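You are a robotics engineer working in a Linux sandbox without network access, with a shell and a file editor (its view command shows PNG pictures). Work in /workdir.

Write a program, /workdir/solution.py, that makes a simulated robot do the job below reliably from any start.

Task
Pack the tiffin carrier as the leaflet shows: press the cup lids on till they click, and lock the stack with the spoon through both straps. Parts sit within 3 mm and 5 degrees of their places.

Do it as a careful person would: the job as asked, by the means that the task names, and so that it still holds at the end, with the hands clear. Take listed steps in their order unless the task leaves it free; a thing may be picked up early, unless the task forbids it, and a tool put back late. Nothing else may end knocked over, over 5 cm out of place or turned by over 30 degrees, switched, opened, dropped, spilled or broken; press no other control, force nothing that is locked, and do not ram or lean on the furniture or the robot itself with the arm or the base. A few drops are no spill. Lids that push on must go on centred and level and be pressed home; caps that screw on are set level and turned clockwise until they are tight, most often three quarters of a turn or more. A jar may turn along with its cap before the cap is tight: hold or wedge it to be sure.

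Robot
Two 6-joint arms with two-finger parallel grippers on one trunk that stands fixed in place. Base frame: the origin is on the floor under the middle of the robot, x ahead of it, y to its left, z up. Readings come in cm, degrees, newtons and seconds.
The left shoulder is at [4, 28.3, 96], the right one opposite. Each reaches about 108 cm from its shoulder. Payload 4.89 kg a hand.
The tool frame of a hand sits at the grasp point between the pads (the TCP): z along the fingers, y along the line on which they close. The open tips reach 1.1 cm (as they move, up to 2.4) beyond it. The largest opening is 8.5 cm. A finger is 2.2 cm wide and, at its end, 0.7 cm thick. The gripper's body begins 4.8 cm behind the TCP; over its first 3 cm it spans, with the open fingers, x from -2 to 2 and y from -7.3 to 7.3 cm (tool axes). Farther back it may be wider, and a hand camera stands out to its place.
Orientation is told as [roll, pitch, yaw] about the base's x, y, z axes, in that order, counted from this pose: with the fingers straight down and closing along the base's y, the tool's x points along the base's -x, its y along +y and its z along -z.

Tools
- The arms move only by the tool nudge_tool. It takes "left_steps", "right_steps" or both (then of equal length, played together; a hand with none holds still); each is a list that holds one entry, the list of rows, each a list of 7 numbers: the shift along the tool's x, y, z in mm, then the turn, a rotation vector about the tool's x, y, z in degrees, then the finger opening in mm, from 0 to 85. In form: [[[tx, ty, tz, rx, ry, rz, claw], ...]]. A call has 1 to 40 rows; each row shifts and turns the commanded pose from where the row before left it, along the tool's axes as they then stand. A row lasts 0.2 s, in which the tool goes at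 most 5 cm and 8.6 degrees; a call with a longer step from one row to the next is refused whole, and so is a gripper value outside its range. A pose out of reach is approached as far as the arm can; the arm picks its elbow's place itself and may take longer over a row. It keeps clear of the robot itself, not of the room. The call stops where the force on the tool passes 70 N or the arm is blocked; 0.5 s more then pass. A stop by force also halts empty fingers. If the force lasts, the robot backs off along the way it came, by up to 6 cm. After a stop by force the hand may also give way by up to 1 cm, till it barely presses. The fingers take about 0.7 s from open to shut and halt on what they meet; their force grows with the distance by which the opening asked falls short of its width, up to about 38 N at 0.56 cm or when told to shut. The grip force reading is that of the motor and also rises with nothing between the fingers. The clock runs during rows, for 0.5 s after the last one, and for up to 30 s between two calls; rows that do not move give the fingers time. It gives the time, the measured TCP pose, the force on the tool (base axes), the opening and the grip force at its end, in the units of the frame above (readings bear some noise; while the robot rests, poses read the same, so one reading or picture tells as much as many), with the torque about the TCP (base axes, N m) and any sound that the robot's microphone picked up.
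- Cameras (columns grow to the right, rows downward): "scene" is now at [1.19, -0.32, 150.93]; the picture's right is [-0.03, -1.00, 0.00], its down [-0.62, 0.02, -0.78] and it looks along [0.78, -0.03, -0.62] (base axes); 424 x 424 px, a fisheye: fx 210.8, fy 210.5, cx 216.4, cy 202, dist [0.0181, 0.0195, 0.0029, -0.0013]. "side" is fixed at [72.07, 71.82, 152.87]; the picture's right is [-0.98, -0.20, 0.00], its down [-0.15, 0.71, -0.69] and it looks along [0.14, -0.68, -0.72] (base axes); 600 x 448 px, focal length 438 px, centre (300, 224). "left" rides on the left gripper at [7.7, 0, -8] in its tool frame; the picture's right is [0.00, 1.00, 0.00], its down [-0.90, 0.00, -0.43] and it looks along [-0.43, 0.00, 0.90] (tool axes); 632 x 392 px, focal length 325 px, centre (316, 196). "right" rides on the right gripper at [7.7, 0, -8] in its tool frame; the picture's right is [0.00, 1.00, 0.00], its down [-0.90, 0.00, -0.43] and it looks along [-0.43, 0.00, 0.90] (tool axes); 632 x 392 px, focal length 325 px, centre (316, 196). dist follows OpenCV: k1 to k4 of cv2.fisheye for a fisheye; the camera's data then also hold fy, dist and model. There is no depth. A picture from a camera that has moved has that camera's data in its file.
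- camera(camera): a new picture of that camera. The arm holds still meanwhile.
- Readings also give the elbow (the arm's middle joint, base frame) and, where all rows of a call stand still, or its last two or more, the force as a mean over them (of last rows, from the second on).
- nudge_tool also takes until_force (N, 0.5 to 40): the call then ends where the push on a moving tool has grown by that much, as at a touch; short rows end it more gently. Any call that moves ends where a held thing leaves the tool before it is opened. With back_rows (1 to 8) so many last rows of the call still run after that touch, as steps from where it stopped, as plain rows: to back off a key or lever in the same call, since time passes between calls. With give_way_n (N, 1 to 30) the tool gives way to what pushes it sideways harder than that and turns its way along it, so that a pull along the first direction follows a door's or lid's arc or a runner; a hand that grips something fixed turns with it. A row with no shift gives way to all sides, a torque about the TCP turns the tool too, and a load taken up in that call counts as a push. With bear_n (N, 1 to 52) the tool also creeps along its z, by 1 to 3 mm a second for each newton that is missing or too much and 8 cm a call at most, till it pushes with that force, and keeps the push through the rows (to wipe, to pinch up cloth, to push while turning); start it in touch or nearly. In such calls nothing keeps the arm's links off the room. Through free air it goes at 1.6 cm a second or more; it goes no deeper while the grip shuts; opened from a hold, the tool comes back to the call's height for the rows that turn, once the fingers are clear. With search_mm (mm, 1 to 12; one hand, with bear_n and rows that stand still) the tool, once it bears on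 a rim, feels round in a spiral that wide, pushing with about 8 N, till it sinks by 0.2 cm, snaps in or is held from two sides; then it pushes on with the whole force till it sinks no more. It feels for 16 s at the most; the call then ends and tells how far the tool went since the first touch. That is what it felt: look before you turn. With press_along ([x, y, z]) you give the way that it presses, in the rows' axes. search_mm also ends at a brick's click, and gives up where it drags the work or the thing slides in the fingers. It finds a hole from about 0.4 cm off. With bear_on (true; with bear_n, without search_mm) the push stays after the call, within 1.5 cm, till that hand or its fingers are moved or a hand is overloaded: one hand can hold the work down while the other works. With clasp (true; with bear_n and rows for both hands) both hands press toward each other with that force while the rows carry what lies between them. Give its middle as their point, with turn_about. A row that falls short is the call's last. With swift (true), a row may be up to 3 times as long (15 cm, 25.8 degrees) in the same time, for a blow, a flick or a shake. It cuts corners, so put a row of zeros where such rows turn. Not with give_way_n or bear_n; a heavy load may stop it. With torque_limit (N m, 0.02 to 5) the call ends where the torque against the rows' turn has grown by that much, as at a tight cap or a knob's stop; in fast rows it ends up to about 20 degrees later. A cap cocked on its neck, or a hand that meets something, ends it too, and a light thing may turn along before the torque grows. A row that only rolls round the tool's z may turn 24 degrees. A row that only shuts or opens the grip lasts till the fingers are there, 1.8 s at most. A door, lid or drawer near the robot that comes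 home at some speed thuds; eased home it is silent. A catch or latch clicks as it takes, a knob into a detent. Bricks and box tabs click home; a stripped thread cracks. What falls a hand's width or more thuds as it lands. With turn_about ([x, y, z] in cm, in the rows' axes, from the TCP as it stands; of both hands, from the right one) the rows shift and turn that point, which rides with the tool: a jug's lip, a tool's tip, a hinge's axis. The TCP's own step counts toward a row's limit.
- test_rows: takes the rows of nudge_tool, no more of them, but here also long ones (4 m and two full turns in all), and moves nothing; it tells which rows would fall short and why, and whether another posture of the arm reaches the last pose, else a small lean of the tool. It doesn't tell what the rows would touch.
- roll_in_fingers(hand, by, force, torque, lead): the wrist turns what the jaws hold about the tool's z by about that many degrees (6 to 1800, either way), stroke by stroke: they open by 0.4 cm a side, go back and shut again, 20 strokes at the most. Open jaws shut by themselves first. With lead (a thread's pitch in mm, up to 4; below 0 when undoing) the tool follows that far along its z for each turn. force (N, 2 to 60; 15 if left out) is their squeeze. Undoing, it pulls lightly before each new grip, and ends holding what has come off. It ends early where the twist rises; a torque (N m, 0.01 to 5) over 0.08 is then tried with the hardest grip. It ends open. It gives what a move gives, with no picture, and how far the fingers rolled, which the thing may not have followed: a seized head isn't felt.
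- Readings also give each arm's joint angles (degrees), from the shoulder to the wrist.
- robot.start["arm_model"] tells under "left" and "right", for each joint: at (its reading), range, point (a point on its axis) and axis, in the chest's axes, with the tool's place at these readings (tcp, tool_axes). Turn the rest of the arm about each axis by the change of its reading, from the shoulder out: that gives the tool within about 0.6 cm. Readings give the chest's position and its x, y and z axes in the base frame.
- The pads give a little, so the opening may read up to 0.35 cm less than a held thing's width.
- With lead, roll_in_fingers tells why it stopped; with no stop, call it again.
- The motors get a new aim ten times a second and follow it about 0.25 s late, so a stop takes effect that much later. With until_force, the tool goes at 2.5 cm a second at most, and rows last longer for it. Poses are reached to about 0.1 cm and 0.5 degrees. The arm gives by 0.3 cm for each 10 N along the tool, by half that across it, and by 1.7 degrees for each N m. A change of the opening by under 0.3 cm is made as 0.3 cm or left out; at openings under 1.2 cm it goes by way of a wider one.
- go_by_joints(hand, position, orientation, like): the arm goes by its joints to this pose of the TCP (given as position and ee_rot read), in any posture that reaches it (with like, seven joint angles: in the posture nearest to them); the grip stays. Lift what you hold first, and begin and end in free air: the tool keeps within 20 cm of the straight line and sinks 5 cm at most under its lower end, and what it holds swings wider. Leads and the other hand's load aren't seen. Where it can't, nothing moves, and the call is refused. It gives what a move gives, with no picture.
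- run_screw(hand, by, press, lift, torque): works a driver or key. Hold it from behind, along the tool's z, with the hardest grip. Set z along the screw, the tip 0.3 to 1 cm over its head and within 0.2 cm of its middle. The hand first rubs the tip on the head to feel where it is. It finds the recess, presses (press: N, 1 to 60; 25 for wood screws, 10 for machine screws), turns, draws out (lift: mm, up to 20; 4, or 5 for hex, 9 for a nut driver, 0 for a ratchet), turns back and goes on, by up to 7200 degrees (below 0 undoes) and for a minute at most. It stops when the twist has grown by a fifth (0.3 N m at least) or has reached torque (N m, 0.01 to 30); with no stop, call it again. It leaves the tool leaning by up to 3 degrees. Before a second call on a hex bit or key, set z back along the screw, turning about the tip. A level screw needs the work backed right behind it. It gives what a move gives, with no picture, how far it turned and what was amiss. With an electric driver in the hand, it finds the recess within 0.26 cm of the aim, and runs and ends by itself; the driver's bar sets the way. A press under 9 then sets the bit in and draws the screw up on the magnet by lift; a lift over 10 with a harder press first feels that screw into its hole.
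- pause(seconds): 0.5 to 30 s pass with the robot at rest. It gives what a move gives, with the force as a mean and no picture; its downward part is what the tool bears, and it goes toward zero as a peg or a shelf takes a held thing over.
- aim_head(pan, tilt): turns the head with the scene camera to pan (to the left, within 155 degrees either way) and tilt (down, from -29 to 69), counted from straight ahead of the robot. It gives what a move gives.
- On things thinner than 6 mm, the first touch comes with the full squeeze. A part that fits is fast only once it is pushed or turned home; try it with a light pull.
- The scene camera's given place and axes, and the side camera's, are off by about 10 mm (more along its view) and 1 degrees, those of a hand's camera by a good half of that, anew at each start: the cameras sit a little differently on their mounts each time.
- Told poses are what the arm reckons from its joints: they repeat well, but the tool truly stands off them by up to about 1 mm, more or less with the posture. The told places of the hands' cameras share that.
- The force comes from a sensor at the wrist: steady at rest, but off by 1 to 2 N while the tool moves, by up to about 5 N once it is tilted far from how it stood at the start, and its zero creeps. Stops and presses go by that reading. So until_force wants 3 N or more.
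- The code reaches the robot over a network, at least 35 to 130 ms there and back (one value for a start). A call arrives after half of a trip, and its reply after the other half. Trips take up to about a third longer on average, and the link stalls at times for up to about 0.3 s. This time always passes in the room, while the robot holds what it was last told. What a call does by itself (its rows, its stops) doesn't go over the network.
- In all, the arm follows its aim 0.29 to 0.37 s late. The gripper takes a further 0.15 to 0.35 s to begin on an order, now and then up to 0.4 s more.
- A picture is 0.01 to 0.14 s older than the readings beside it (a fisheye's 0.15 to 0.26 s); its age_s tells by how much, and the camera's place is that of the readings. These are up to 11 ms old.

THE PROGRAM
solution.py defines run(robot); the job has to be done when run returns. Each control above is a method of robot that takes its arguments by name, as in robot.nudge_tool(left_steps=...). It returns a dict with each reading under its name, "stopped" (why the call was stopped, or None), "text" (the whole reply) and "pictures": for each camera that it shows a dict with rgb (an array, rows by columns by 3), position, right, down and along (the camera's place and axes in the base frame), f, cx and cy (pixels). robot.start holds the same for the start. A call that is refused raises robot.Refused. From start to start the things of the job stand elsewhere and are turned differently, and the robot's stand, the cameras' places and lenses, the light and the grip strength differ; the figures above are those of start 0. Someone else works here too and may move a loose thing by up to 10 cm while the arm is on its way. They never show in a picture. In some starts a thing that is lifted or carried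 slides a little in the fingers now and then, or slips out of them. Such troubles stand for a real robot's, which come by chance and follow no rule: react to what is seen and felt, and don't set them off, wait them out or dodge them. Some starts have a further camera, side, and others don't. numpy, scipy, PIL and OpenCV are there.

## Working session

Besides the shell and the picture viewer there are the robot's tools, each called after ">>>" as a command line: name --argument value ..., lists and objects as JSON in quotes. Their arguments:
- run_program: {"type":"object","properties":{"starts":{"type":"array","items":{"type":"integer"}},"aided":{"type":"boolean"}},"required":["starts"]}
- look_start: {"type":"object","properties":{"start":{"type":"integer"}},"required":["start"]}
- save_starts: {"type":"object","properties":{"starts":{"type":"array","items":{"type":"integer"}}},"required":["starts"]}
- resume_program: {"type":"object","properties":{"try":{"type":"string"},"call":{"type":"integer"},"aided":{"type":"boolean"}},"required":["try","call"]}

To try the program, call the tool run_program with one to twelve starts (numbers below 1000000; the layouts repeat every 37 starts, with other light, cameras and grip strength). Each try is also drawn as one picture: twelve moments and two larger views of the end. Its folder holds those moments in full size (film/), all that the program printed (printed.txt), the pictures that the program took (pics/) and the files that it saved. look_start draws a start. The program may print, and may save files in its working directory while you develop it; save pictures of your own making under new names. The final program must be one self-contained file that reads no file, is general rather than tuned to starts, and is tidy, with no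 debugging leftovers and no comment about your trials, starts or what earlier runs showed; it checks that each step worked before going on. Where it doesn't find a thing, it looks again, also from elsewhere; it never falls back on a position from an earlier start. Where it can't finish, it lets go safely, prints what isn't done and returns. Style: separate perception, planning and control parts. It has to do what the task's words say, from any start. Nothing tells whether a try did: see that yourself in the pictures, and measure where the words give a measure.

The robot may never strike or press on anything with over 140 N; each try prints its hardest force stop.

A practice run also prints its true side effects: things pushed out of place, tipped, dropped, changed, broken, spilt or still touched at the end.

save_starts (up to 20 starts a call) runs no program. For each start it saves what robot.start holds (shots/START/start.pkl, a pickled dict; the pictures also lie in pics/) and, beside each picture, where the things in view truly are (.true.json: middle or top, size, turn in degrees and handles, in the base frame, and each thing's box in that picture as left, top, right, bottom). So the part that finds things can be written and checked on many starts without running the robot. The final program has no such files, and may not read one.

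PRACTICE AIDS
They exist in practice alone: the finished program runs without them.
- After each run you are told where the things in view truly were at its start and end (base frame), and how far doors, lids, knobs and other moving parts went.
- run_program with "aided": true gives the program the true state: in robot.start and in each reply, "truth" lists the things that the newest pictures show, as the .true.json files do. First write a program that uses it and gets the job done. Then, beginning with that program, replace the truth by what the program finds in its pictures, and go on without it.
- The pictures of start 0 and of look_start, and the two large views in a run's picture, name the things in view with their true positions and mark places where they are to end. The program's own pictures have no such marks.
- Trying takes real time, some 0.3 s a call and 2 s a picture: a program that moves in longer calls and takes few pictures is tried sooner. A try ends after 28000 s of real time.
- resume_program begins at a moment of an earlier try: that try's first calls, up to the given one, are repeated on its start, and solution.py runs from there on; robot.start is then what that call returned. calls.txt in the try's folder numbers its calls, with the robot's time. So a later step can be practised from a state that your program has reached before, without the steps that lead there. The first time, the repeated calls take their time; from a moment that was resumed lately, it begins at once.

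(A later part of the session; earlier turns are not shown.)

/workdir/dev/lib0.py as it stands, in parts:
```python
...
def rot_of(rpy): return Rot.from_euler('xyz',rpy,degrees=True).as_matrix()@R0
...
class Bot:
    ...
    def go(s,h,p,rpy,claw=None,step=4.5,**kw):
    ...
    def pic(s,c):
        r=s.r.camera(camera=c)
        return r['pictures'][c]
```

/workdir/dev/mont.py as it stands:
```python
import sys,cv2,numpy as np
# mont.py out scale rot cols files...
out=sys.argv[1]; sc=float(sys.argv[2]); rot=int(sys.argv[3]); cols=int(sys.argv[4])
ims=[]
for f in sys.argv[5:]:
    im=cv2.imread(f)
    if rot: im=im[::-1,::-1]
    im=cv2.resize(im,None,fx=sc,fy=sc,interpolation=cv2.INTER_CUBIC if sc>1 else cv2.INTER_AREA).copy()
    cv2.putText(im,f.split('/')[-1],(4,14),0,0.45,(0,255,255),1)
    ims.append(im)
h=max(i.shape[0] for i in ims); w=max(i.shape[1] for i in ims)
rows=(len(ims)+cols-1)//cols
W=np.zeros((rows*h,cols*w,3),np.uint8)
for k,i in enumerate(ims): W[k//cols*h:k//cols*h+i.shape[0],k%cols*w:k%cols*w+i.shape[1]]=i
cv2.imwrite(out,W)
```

View /workdir/pics/m1.png

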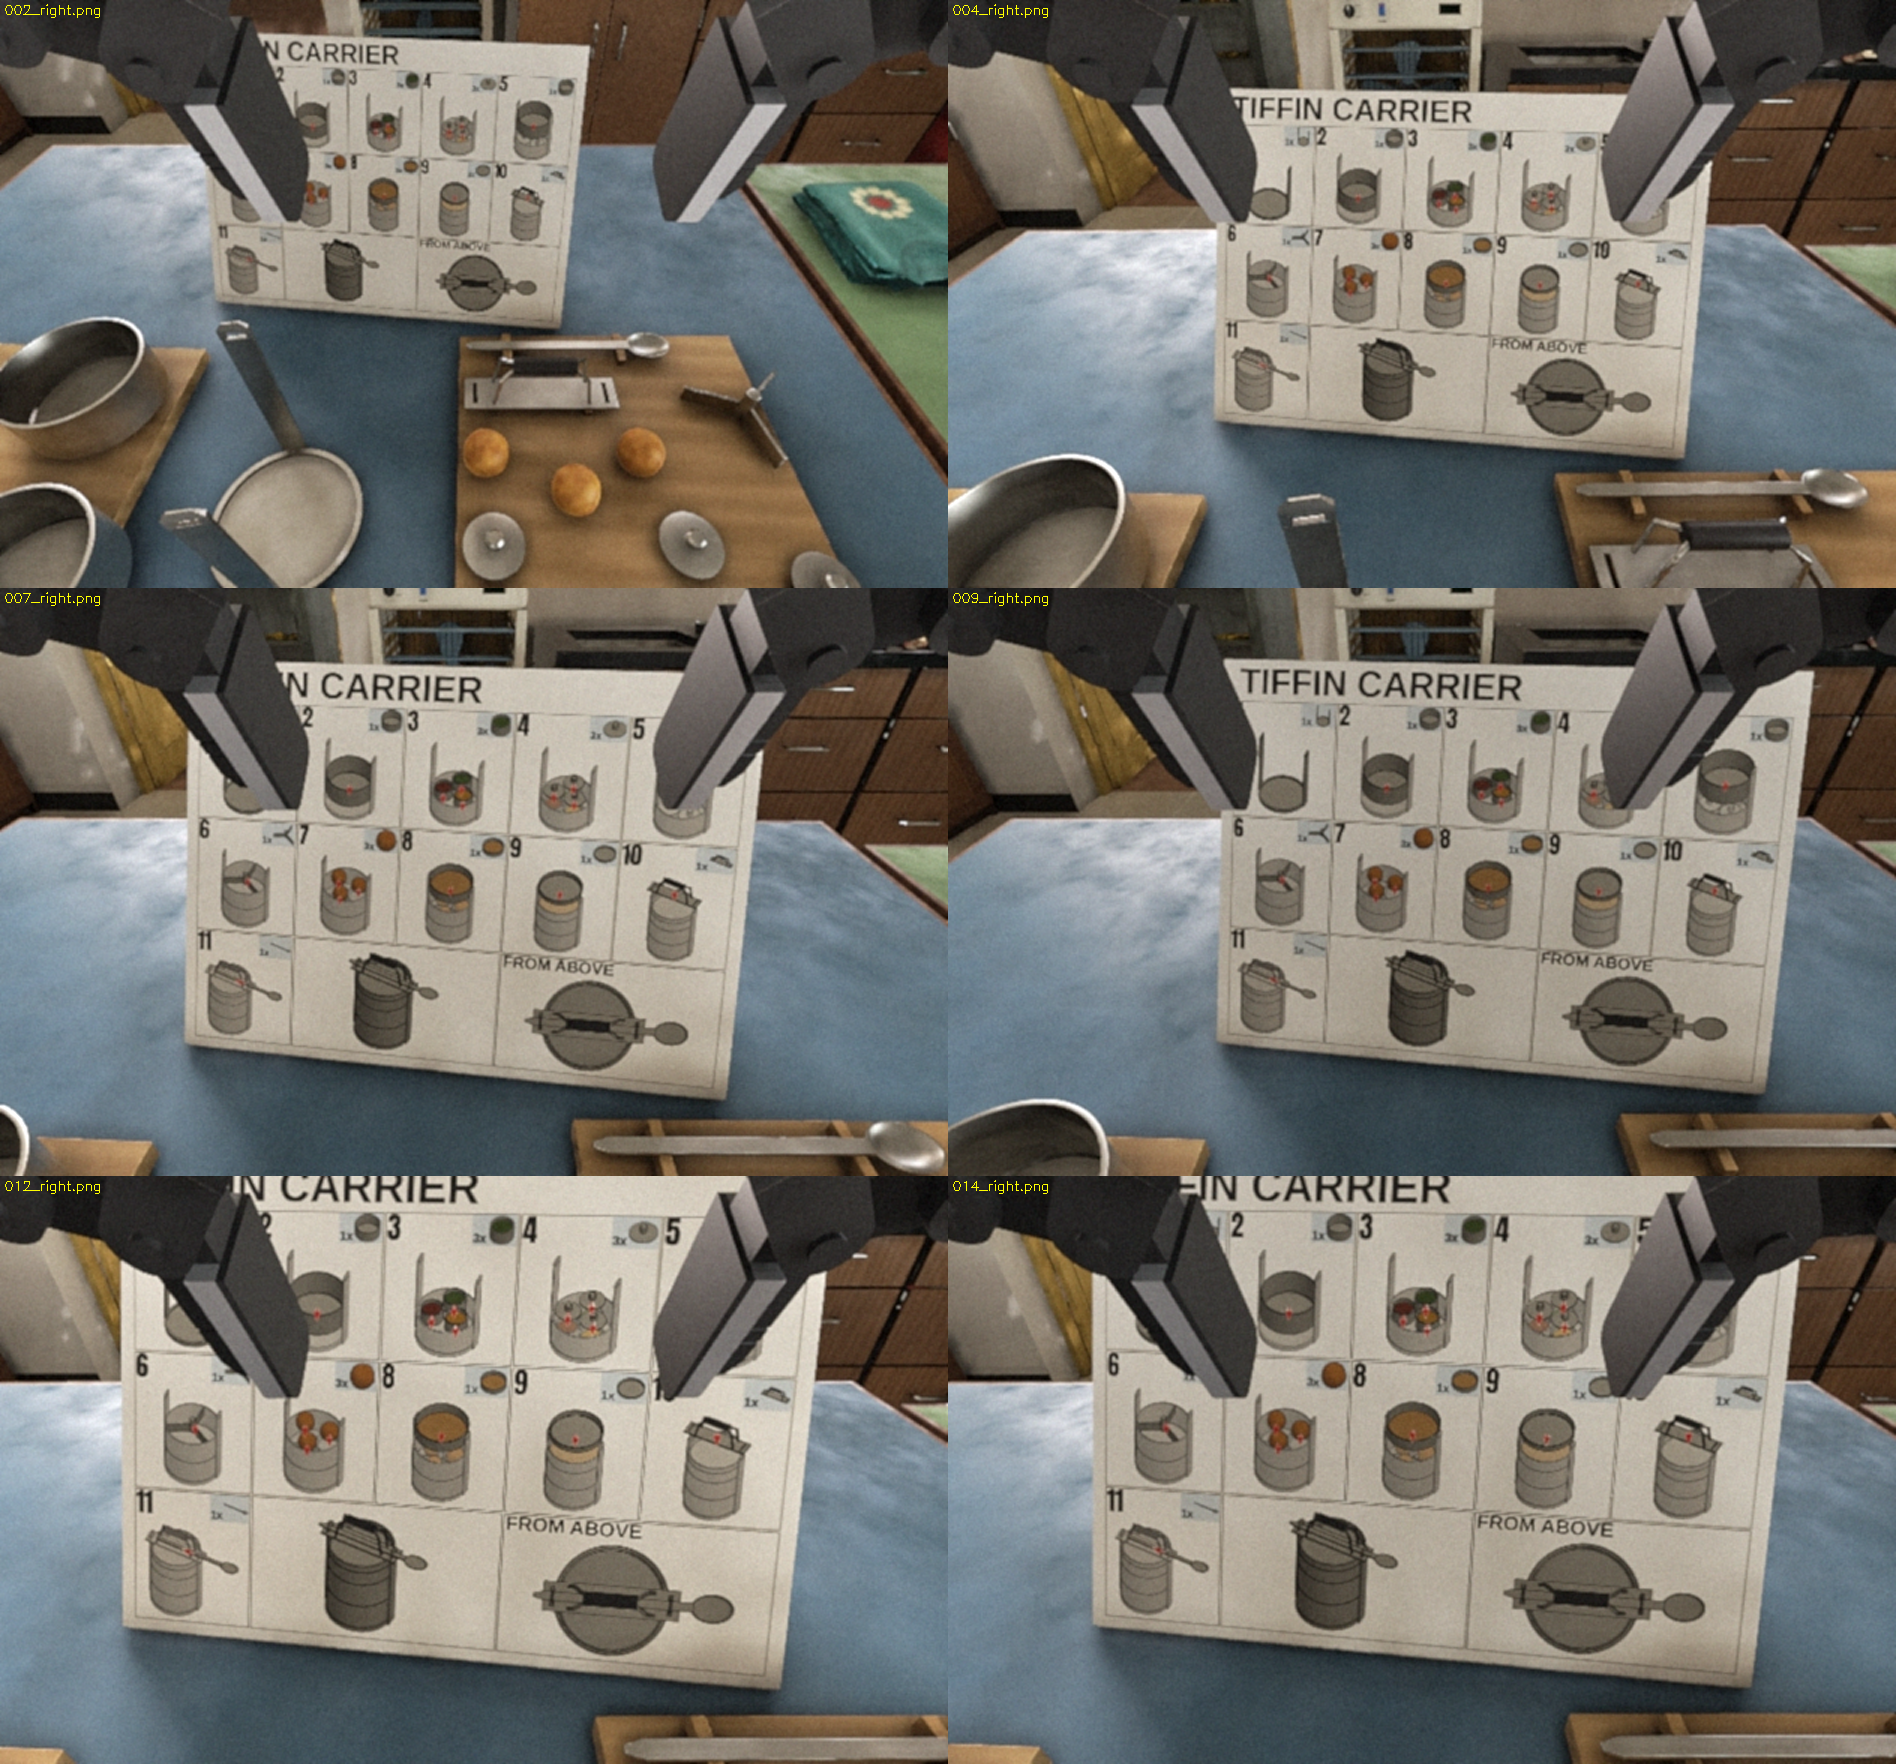

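View /workdir/pics/m2.png

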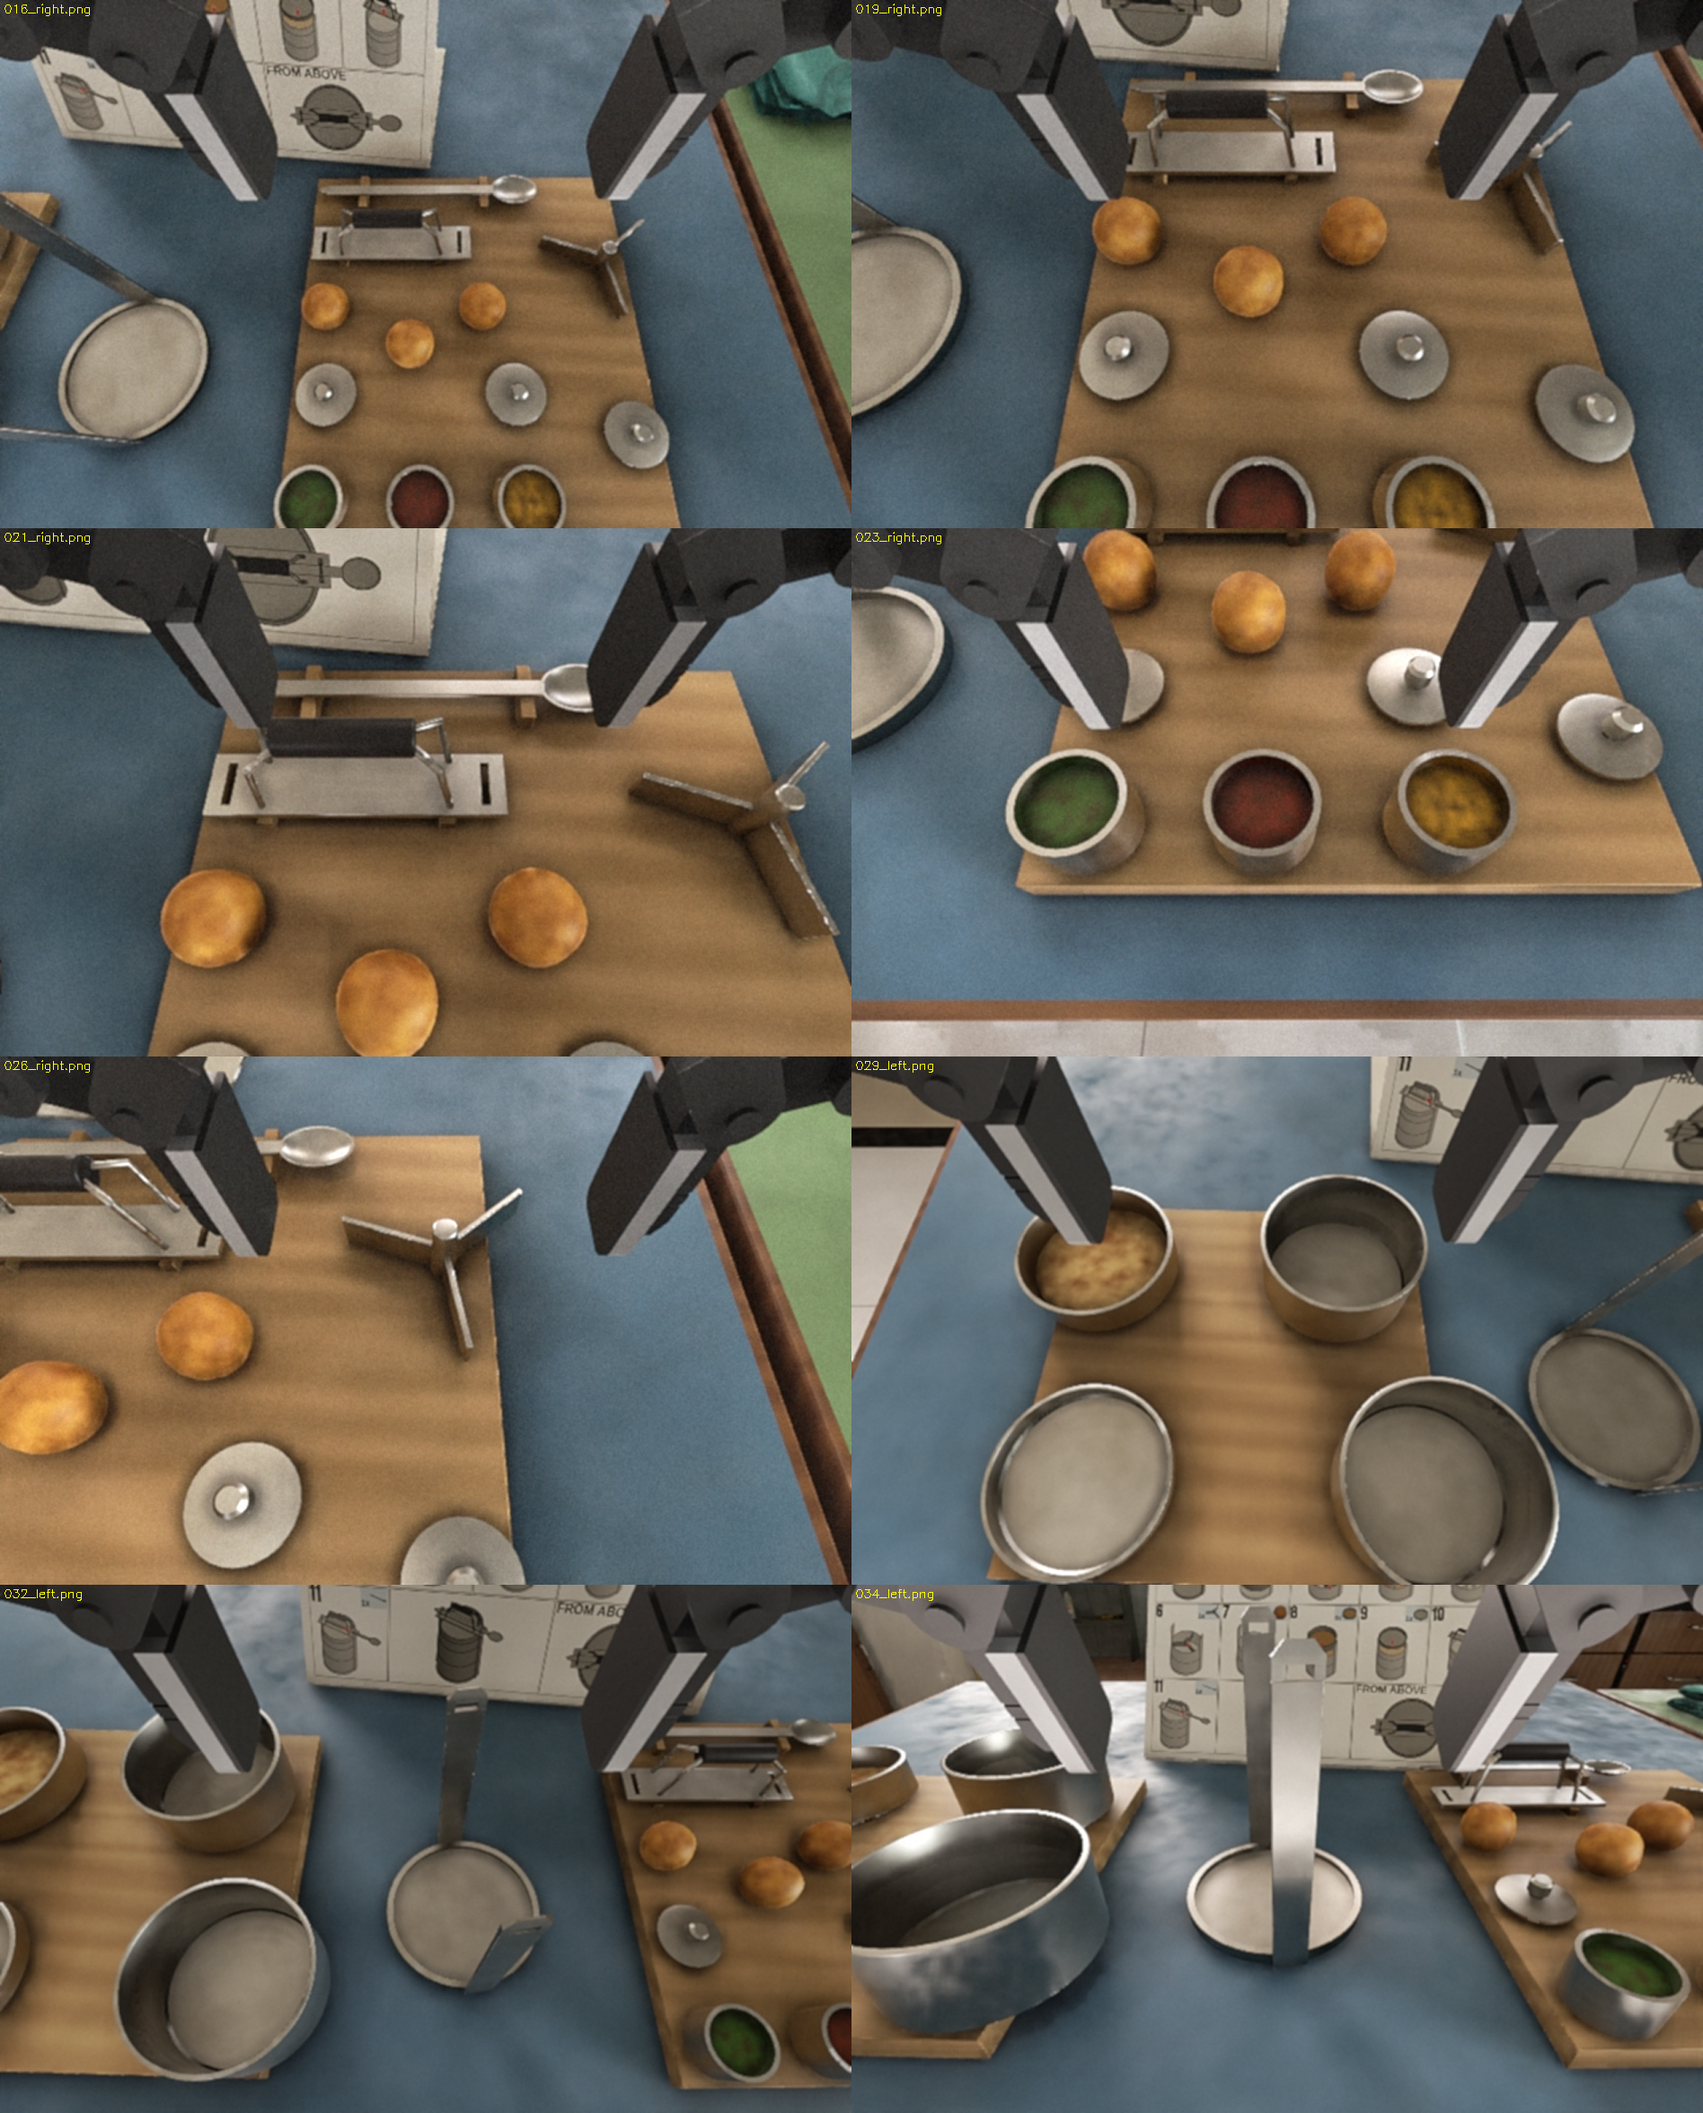

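```bash
cd /workdir; cat > dev/cam.py <<'EOF'
import json,cv2,numpy as np
def load(path):
    c=json.load(open(path[:-4]+'.json'))
    for k in('position','right','down','along'): c[k]=np.array(c[k],float)
    c['rgb']=cv2.imread(path)[:,:,::-1].copy()
    return c
def ray(c,u,v):
    d=c['along']+c['right']*(u-c['cx'])/c['f']+c['down']*(v-c['cy'])/c['f']
    return d/np.linalg.norm(d)
def onz(c,u,v,z):
    d=ray(c,u,v); return c['position']+d*(z-c['position'][2])/d[2]
def proj(c,P):
    Q=np.asarray(P,float)-c['position']
    z=Q@c['along']
    return np.stack([c['cx']+c['f']*(Q@c['right'])/z,c['cy']+c['f']*(Q@c['down'])/z],-1)
def tri(obs):
    A=np.zeros((3,3));b=np.zeros(3)
    for c,u,v in obs:
        d=ray(c,u,v);M=np.eye(3)-np.outer(d,d);A+=M;b+=M@c['position']
    return np.linalg.solve(A,b)
EOF
python3 - <<'EOF'
import sys; sys.path.insert(0,'dev')
from cam import *
P='runs/004_start0/pics/'
def uv(x,y,ox,oy): return 632-(x-ox)/1.5, 392-(y-oy)/1.5
a=load(P+'002_right.png'); b=load(P+'009_right.png'); c=load(P+'012_right.png')
print(tri([(a,*uv(589,45,0,0)),(b,*uv(1814,672,948,588))]))
print(tri([(a,*uv(559,327,0,0)),(b,*uv(1765,1093,948,588)),(c,*uv(780,1690,0,1176))]))
print(tri([(a,*uv(216,301,0,0)),(b,*uv(1218,1040,948,588)),(c,*uv(123,1624,0,1176))]))
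EOF
```

```text
[122.74766835 -31.76842905 100.00655566]
[107.77693655 -30.07816389  74.13604893]
[112.60914002  11.65746656  73.72610226]
```

```bash
cd /workdir; cat dev/lib0.py > solution.py; cat >> solution.py <<'EOF'
def run(robot):
    b=Bot(robot)
    b.go('right',[70,-20,112],[0,-20,0]); b.pic('right')
    b.go('right',[86,-8,104],[0,-30,0]); b.pic('right')
EOF
```

```text
(no output)
```

>>> run_program --starts '[6]'

```text
start 6: the program ran to its end; ended at 4 s after 4 calls; force stops 0; side effects: none; picture: runs/005_start6/film.png
truly, at the start (base frame, cm): tiffin frame middle [75.9, -6.5, 83.2], turned -54.0 degrees; deep tiffin tin middle [69.5, 13.8, 78.6], turned 151.0 degrees; tiffin cover middle [65.5, 41.8, 76.6], turned -159.0 degrees; flatbread tin middle [83.3, 42.0, 77.4], turned -164.0 degrees; relish cup middle [64.9, -21.5, 77.1], turned 91.0 degrees; tiffin divider middle [83.9, -41.1, 77.4], turned 1.0 degrees; fried dumpling middle [79.8, -20.8, 77.4], turned 91.0 degrees; relish cup middle [65.0, -29.3, 77.1], turned 91.0 degrees; deep tiffin tin middle [85.6, 11.8, 78.3], turned -179.0 degrees; fried dumpling middle [79.9, -27.6, 77.4], turned 131.0 degrees; tiffin handle middle [86.5, -26.2, 79.1], turned -89.0 degrees; relish cup middle [70.7, -38.1, 77.1], turned 33.0 degrees; fried dumpling middle [80.0, -34.4, 77.4], turned 171.0 degrees; locking spoon middle [92.3, -29.6, 76.7], turned -89.0 degrees; relish cup lid middle [72.6, -21.4, 76.7], turned 91.0 degrees; relish cup lid middle [72.7, -29.2, 76.7], turned 91.0 degrees
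truly, at the end (base frame, cm): tiffin frame middle [75.9, -6.5, 83.2], turned -54.0 degrees; deep tiffin tin middle [69.5, 13.8, 78.6], turned 151.0 degrees; tiffin cover middle [65.5, 41.8, 76.6], turned -159.0 degrees; flatbread tin middle [83.3, 42.0, 77.4], turned -164.0 degrees; relish cup middle [64.9, -21.5, 77.1], turned 91.0 degrees; tiffin divider middle [83.9, -41.1, 77.4], turned 1.0 degrees; fried dumpling middle [79.8, -20.8, 77.4], turned 91.0 degrees; relish cup middle [65.0, -29.3, 77.1], turned 91.0 degrees; deep tiffin tin middle [85.6, 11.8, 78.3], turned -179.0 degrees; fried dumpling middle [79.9, -27.6, 77.4], turned 131.0 degrees; tiffin handle middle [86.5, -26.2, 79.1], turned -89.0 degrees; relish cup middle [70.7, -38.1, 77.1], turned 33.0 degrees; fried dumpling middle [80.0, -34.4, 77.4], turned 171.0 degrees; locking spoon middle [92.3, -29.6, 76.7], turned -89.0 degrees; relish cup lid middle [72.6, -21.4, 76.7], turned 91.0 degrees; relish cup lid middle [72.7, -29.2, 76.7], turned 91.0 degrees
go right [ 70 -20 112] [  0. -20.   0.] -> [70.05, -19.97, 111.99] [0.1, -19.8, -0.3] [-0.5, 0.7, 0.3] 8.53 None 1.9
go right [ 86  -8 104] [  0. -30.   0.] -> [85.88, -7.96, 104.07] [-0.2, -30.1, 0.3] [-1.3, 0.9, 1.1] 8.53 None 3.7
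```

```bash
cd /workdir; P=runs/005_start6/pics; python3 dev/mont.py pics/m1.png 1.5 1 2 $P/002_right.png $P/004_right.png
```

```text
(no output)
```

View /workdir/pics/m1.png

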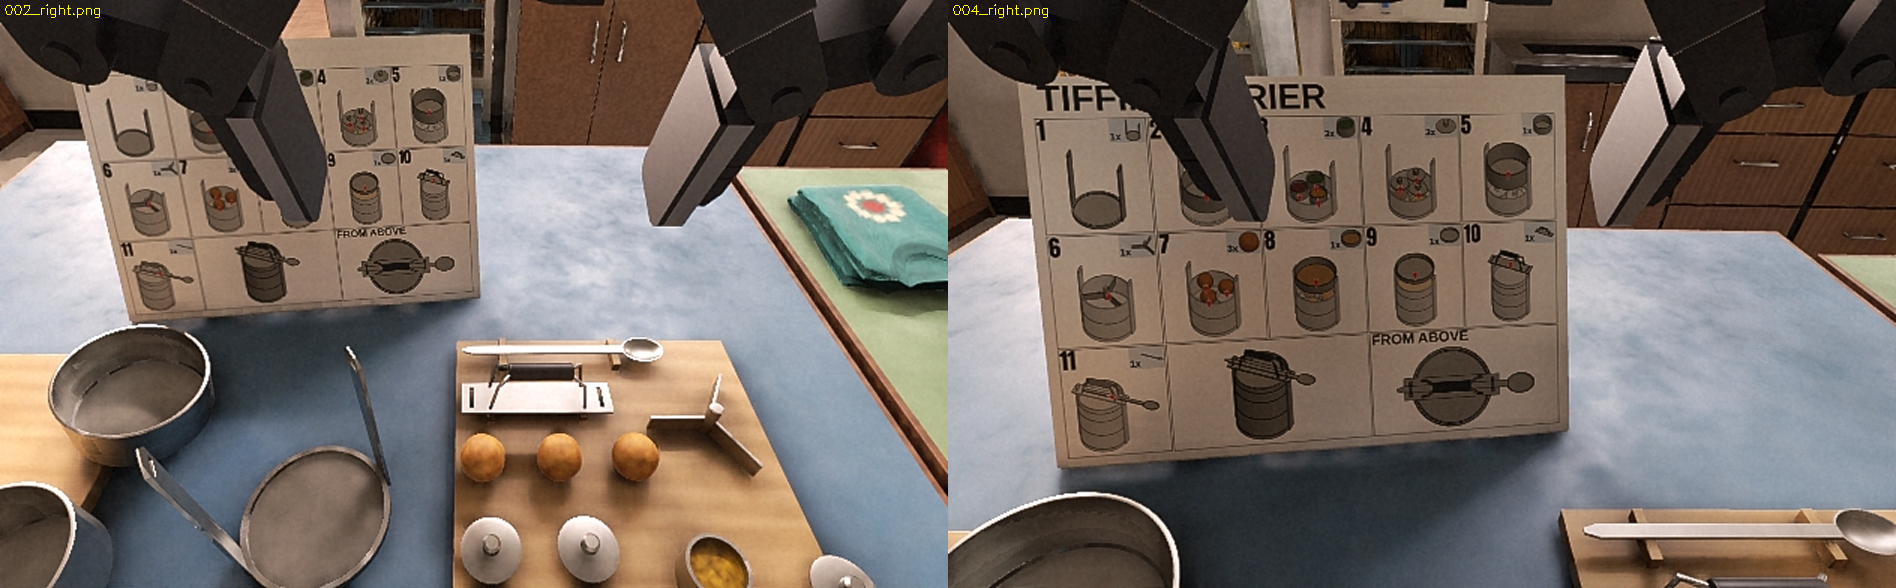

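```bash
cd /workdir; cat runs/005_start6/pics/002_right.json; echo; python3 - <<'EOF'
import sys; sys.path.insert(0,'dev')
from cam import *
import pickle
P='runs/005_start6/pics/'
def uv(x,y,ox,oy): return 632-(x-ox)/1.5, 392-(y-oy)/1.5
a=load(P+'002_right.png'); b=load(P+'004_right.png')
print(tri([(a,*uv(468,35,0,0)),(b,*uv(1563,76,948,0))]))
print(tri([(a,*uv(480,297,0,0)),(b,*uv(1568,430,948,0))]))
print(tri([(a,*uv(130,320,0,0)),(b,*uv(1059,467,948,0))]))
from scipy.spatial.transform import Rotation as Rot
R0=np.diag([-1.,1.,-1.])
for s in range(14):
    d=pickle.load(open(f'shots/{s}/start.pkl','rb'))
    for h in('left','right'):
        p=d['pictures'][h]
        R=Rot.from_euler('xyz',d[h+'_ee_rot'],degrees=True).as_matrix()@R0
        print(s,h,p['rgb'].shape,p['f'],p['cx'],p['cy'],np.round(R.T@(p['position']-d[h+'_position']),2),np.round(R.T@p['along'],3),np.round(R.T@p['right'],3))
EOF
```

```text
{"position": [60.13, -19.88, 116.82], "right": [0.0057, 1.0, 0.0025], "down": [0.7037, -0.0058, 0.7105], "along": [0.7105, -0.0023, -0.7037], "f": 325.3, "cx": 316.0, "cy": 196.0, "age_s": 0.082}
[118.75718312 -19.51990298  99.12591991]
[103.86579535 -20.78455162  72.97355626]
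[98.61251257 19.98826223 74.76663935]
0 left (392, 632, 3) 325.3 316.0 196.0 [ 7.83 -0.01 -7.99] [-0.429 -0.001  0.903] [-0.     1.     0.001]
0 right (392, 632, 3) 325.3 316.0 196.0 [ 7.67 -0.04 -7.92] [-0.43   0.001  0.903] [ 0.001  1.    -0.   ]
1 left (392, 632, 3) 325.3 316.0 196.0 [ 7.79  0.05 -7.99] [-0.43  -0.001  0.903] [-0.     1.     0.001]
1 right (392, 632, 3) 325.3 316.0 196.0 [ 7.68 -0.04 -7.95] [-0.431 -0.002  0.903] [-0.001  1.     0.002]
2 left (392, 632, 3) 325.3 316.0 196.0 [ 7.62  0.01 -7.99] [-0.429 -0.001  0.903] [-0.002  1.     0.001]
2 right (392, 632, 3) 325.3 316.0 196.0 [ 7.73  0.02 -7.95] [-0.429 -0.001  0.903] [-0.002  1.     0.001]
3 left (392, 632, 3) 325.3 316.0 196.0 [ 7.62  0.04 -8.02] [-0.432  0.001  0.902] [ 0.     1.    -0.001]
3 right (392, 632, 3) 325.3 316.0 196.0 [ 7.72  0.02 -7.96] [-0.431  0.001  0.902] [ 0.001  1.    -0.001]
4 left (392, 632, 3) 325.3 316.0 196.0 [ 7.64 -0.08 -7.99] [-0.431 -0.001  0.902] [-0.     1.     0.001]
4 right (392, 632, 3) 325.3 316.0 196.0 [ 7.65  0.01 -7.93] [-0.43  -0.     0.903] [-0.  1.  0.]
5 left (392, 632, 3) 325.3 316.0 196.0 [ 7.61  0.03 -7.99] [-0.431  0.     0.902] [0.001 1.    0.   ]
5 right (392, 632, 3) 325.3 316.0 196.0 [ 7.72  0.02 -7.99] [-0.43  -0.001  0.903] [0.001 1.    0.001]
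6 left (392, 632, 3) 325.3 316.0 196.0 [ 7.61 -0.05 -7.99] [-0.429  0.     0.903] [-0.001  1.    -0.   ]
6 right (392, 632, 3) 325.3 316.0 196.0 [ 7.69  0.05 -7.89] [-0.43  -0.     0.903] [-0.002  1.    -0.   ]
7 left (392, 632, 3) 325.3 316.0 196.0 [ 7.71 -0.13 -8.01] [-0.431 -0.001  0.902] [-0.001  1.     0.001]
7 right (392, 632, 3) 325.3 316.0 196.0 [ 7.64  0.06 -7.91] [-0.431 -0.001  0.902] [-0.001  1.     0.   ]
8 left (392, 632, 3) 325.3 316.0 196.0 [ 7.78  0.09 -7.98] [-0.43   0.     0.903] [0.002 1.    0.001]
8 right (392, 632, 3) 325.3 316.0 196.0 [ 7.7  -0.06 -7.96] [-0.43   0.001  0.903] [ 0.002  1.    -0.   ]
9 left (392, 632, 3) 325.3 316.0 196.0 [ 7.78  0.02 -7.99] [-0.431  0.     0.902] [0. 1. 0.]
9 right (392, 632, 3) 325.3 316.0 196.0 [ 7.67 -0.03 -7.96] [-0.43   0.001  0.903] [ 0.001  1.    -0.001]
10 left (392, 632, 3) 325.3 316.0 196.0 [ 7.67  0.08 -8.01] [-0.431 -0.     0.902] [0.001 1.    0.001]
10 right (392, 632, 3) 325.3 316.0 196.0 [ 7.74 -0.02 -7.95] [-0.43  -0.     0.903] [-0.  1.  0.]
11 left (392, 632, 3) 325.3 316.0 196.0 [ 7.78 -0.07 -7.97] [-0.431  0.     0.902] [0.002 1.    0.   ]
11 right (392, 632, 3) 325.3 316.0 196.0 [ 7.66 -0.01 -7.92] [-0.43   0.     0.903] [0.002 1.    0.   ]
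12 left (392, 632, 3) 325.3 316.0 196.0 [ 7.58 -0.04 -7.98] [-0.431  0.001  0.902] [-0.001  1.    -0.001]
12 right (392, 632, 3) 325.3 316.0 196.0 [ 7.73  0.07 -7.96] [-0.431  0.001  0.902] [-0.001  1.    -0.001]
13 left (392, 632, 3) 325.3 316.0 196.0 [ 7.75 -0.02 -7.99] [-0.43  -0.002  0.903] [-0.002  1.     0.001]
13 right (392, 632, 3) 325.3 316.0 196.0 [ 7.68 -0.01 -7.95] [-0.43  -0.001  0.903] [-0.  1.  0.]
```

```bash
cd /workdir; cat dev/lib0.py > solution.py; cat >> solution.py <<'EOF'
def run(robot):
    b=Bot(robot)
    BR=np.array([103.3,-20.7,74.]);BL=np.array([98.9,20.3,74.]);TR=np.array([118.2,-19.2,99.7])
    ex=(BR-BL)/np.linalg.norm(BR-BL); up=(TR-BR); up-=ex*(up@ex); up/=np.linalg.norm(up)
    n=np.cross(ex,up)
    if n[0]>0:n=-n
    def view(h,u,v,d=15.5,pitch=-40):
        R=rot_of([0,pitch,0]); 
        P=BL+ex*u+up*v
        look=R@np.array([-0.22,0,0.975])
        cam=P-look*d
        tcp=cam-R@np.array([7.7,0,-8])
        print('tip clearance',(tcp+R@np.array([0,0,1.2])-BL)@n)
        b.go(h,tcp,R); b.pic(h)
    b.go('right',[86,-8,108],[0,-30,0])
    for u,v in[(21,22),(29,22),(37,22),(37,13.5),(29,13.5),(21,13.5),(33,5.5),(18,5.5)]:
        view('right',u,v,d=14,pitch=-50 if v>10 else -35)
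    b.go('right',[86,-8,108],[0,-30,0]);b.go('right',[65,-38,108],[0,0,0])
    b.go('left',[86,12,108],[0,-30,0])
    for u,v in[(21,22),(13,22),(5,22),(5,13.5),(13,13.5),(5,6)]:
        view('left',u,v,d=14,pitch=-50 if v>10 else -35)
EOF
```

```text
(no output)
```

>>> run_program --starts '[6]'

```text
start 6: the program ran to its end; ended at 30 s after 32 calls; force stops 0; side effects: none; picture: runs/006_start6/film.png
truly, at the start (base frame, cm): tiffin frame middle [75.9, -6.5, 83.2], turned -54.0 degrees; deep tiffin tin middle [69.5, 13.8, 78.6], turned 151.0 degrees; tiffin cover middle [65.5, 41.8, 76.6], turned -159.0 degrees; flatbread tin middle [83.3, 42.0, 77.4], turned -164.0 degrees; relish cup middle [64.9, -21.5, 77.1], turned 91.0 degrees; tiffin divider middle [83.9, -41.1, 77.4], turned 1.0 degrees; fried dumpling middle [79.8, -20.8, 77.4], turned 91.0 degrees; relish cup middle [65.0, -29.3, 77.1], turned 91.0 degrees; deep tiffin tin middle [85.6, 11.8, 78.3], turned -179.0 degrees; fried dumpling middle [79.9, -27.6, 77.4], turned 131.0 degrees; tiffin handle middle [86.5, -26.2, 79.1], turned -89.0 degrees; relish cup middle [70.7, -38.1, 77.1], turned 33.0 degrees; fried dumpling middle [80.0, -34.4, 77.4], turned 171.0 degrees; locking spoon middle [92.3, -29.6, 76.7], turned -89.0 degrees; relish cup lid middle [72.6, -21.4, 76.7], turned 91.0 degrees; relish cup lid middle [72.7, -29.2, 76.7], turned 91.0 degrees
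truly, at the end (base frame, cm): tiffin frame middle [75.9, -6.5, 83.2], turned -54.0 degrees; deep tiffin tin middle [69.5, 13.8, 78.6], turned 151.0 degrees; tiffin cover middle [65.5, 41.8, 76.6], turned -159.0 degrees; flatbread tin middle [83.3, 42.0, 77.4], turned -164.0 degrees; relish cup middle [64.9, -21.5, 77.1], turned 91.0 degrees; tiffin divider middle [83.9, -41.1, 77.4], turned 1.0 degrees; fried dumpling middle [79.8, -20.8, 77.4], turned 91.0 degrees; relish cup middle [65.0, -29.3, 77.1], turned 91.0 degrees; deep tiffin tin middle [85.6, 11.8, 78.3], turned -179.0 degrees; fried dumpling middle [79.9, -27.6, 77.4], turned 131.0 degrees; tiffin handle middle [86.5, -26.2, 79.1], turned -89.0 degrees; relish cup middle [70.7, -38.1, 77.1], turned 33.0 degrees; fried dumpling middle [80.0, -34.4, 77.4], turned 171.0 degrees; locking spoon middle [92.3, -29.6, 76.7], turned -89.0 degrees; relish cup lid middle [72.6, -21.4, 76.7], turned 91.0 degrees; relish cup lid middle [72.7, -29.2, 76.7], turned 91.0 degrees
  100.18] [  0. -50.   0.] -> [101.3, -2.68, 103.2] [0.3, -42.6, 0.0] [-1.0, 1.8, 1.3] 8.53 None 4.6
tip clearance 3.59918895531739
go right [111.65  -7.35 100.18] [  0. -50.   0.] -> [101.59, -2.92, 103.12] [0.4, -43.1, -0.1] [-0.7, 1.8, 1.7] 8.53 None 5.5
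tip clearance 3.599188955317388
go right [112.5  -15.31 100.18] [  0. -50.   0.] -> [102.76, -4.53, 102.66] [0.1, -44.2, 0.1] [-0.7, 1.6, 1.7] 8.53 None 6.5
tip clearance 3.599188955317386
go right [108.25 -15.76  92.84] [  0. -50.   0.] -> [108.25, -15.78, 92.86] [0.3, -49.8, -0.1] [-1.1, 1.6, 1.7] 8.53 None 8.0
tip clearance 3.599188955317387
go right [107.39  -7.81  92.84] [  0. -50.   0.] -> [107.44, -9.43, 92.78] [0.5, -50.2, -0.3] [-1.1, 1.4, 1.5] 8.53 None 9.5
tip clearance 3.5991889553173886
go right [106.54   0.15  92.84] [  0. -50.   0.] -> [107.34, -8.91, 92.8] [0.5, -50.2, -0.3] [-1.3, 1.4, 1.6] 8.53 None 10.4
tip clearance 2.110853075757129
go right [105.72 -12.22  86.03] [  0. -35.   0.] -> [105.67, -12.26, 86.04] [-0.3, -35.5, 0.2] [-0.7, 1.6, 1.8] 8.53 None 11.6
tip clearance 2.1108530757571264
go right [104.12   2.7   86.03] [  0. -35.   0.] -> [105.47, -11.39, 86.02] [-0.3, -35.4, 0.2] [-0.4, 1.2, 1.2] 8.53 None 12.5
go right [ 86  -8 108] [  0. -30.   0.] -> [85.95, -8.05, 108.06] [-0.1, -30.2, 0.3] [-0.5, 1.0, 0.6] 8.53 None 14.9
go right [ 65 -38 108] [0. 0. 0.] -> [64.9, -37.99, 108.05] [0.3, 0.3, -0.1] [-0.1, -0.1, 0.3] 8.53 None 17.4
go left [ 86  12 108] [  0. -30.   0.] -> [86.0, 12.03, 108.01] [0.1, -29.7, -0.2] [-1.1, -0.7, 0.4] 8.53 None 19.5
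tip clearance 3.59918895531739
go left [110.8    0.6  100.18] [  0. -50.   0.] -> [102.44, 4.5, 102.76] [0.0, -43.4, 0.1] [-1.2, -0.4, 0.0] 8.53 None 21.4
tip clearance 3.5991889553173917
go left [109.94   8.56 100.18] [  0. -50.   0.] -> [102.82, 4.81, 102.6] [0.0, -44.0, 0.1] [-1.6, -1.2, -0.1] 8.53 None 22.3
tip clearance 3.5991889553173935
go left [109.09  16.51 100.18] [  0. -50.   0.] -> [109.06, 16.45, 100.19] [-0.4, -50.1, 0.4] [-0.8, -1.2, -0.1] 8.53 None 24.6
tip clearance 3.5991889553173912
go left [104.83  16.05  92.84] [  0. -50.   0.] -> [104.98, 16.11, 92.81] [0.3, -50.0, -0.2] [-1.3, -1.4, 0.4] 8.53 None 26.7
tip clearance 3.5991889553173895
go left [105.69   8.1   92.84] [  0. -50.   0.] -> [105.57, 8.04, 92.83] [0.1, -49.9, -0.2] [-1.2, -1.2, 0.1] 8.53 None 28.0
tip clearance 2.1108530757571247
go left [102.98  15.65  86.46] [  0. -35.   0.] -> [103.07, 15.63, 86.5] [-0.1, -35.0, -0.1] [-1.1, -1.0, 0.3] 8.53 None 30.2
```

```bash
cd /workdir; ls runs/006_start6/pics/*.png; cat > /tmp/rect.py <<'EOF'
import sys; sys.path.insert(0,'dev')
from cam import *
import glob
BR=np.array([103.3,-20.7,74.]);BL=np.array([98.9,20.3,74.]);TR=np.array([118.2,-19.2,99.7])
ex=(BR-BL)/np.linalg.norm(BR-BL); up=(TR-BR); up-=ex*(up@ex); up/=np.linalg.norm(up)
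S=40
U,V=np.meshgrid(np.arange(-1,43,1/S),np.arange(31,-1,-1/S))
P=BL+U[...,None]*ex+V[...,None]*up
for f in sorted(glob.glob('runs/006_start6/pics/0*_[lr]*.png'))[2:]:
    c=load(f); q=proj(c,P).astype(np.float32)
    im=cv2.remap(c['rgb'][:,:,::-1],q[...,0]-0.5,q[...,1]-0.5,cv2.INTER_LANCZOS4)
    cv2.imwrite('pics/leaf_'+f.split('/')[-1],im)
EOF
python3 /tmp/rect.py; python3 dev/mont.py pics/m1.png 0.27 0 4 pics/leaf_*.png
```

```text
runs/006_start6/pics/000_left.png
runs/006_start6/pics/000_right.png
runs/006_start6/pics/000_scene.png
runs/006_start6/pics/000_side.png
runs/006_start6/pics/003_right.png
runs/006_start6/pics/006_right.png
runs/006_start6/pics/008_right.png
runs/006_start6/pics/010_right.png
runs/006_start6/pics/012_right.png
runs/006_start6/pics/014_right.png
runs/006_start6/pics/017_right.png
runs/006_start6/pics/019_right.png
runs/006_start6/pics/025_left.png
runs/006_start6/pics/027_left.png
runs/006_start6/pics/030_left.png
runs/006_start6/pics/032_left.png
runs/006_start6/pics/034_left.png
runs/006_start6/pics/037_left.png
```

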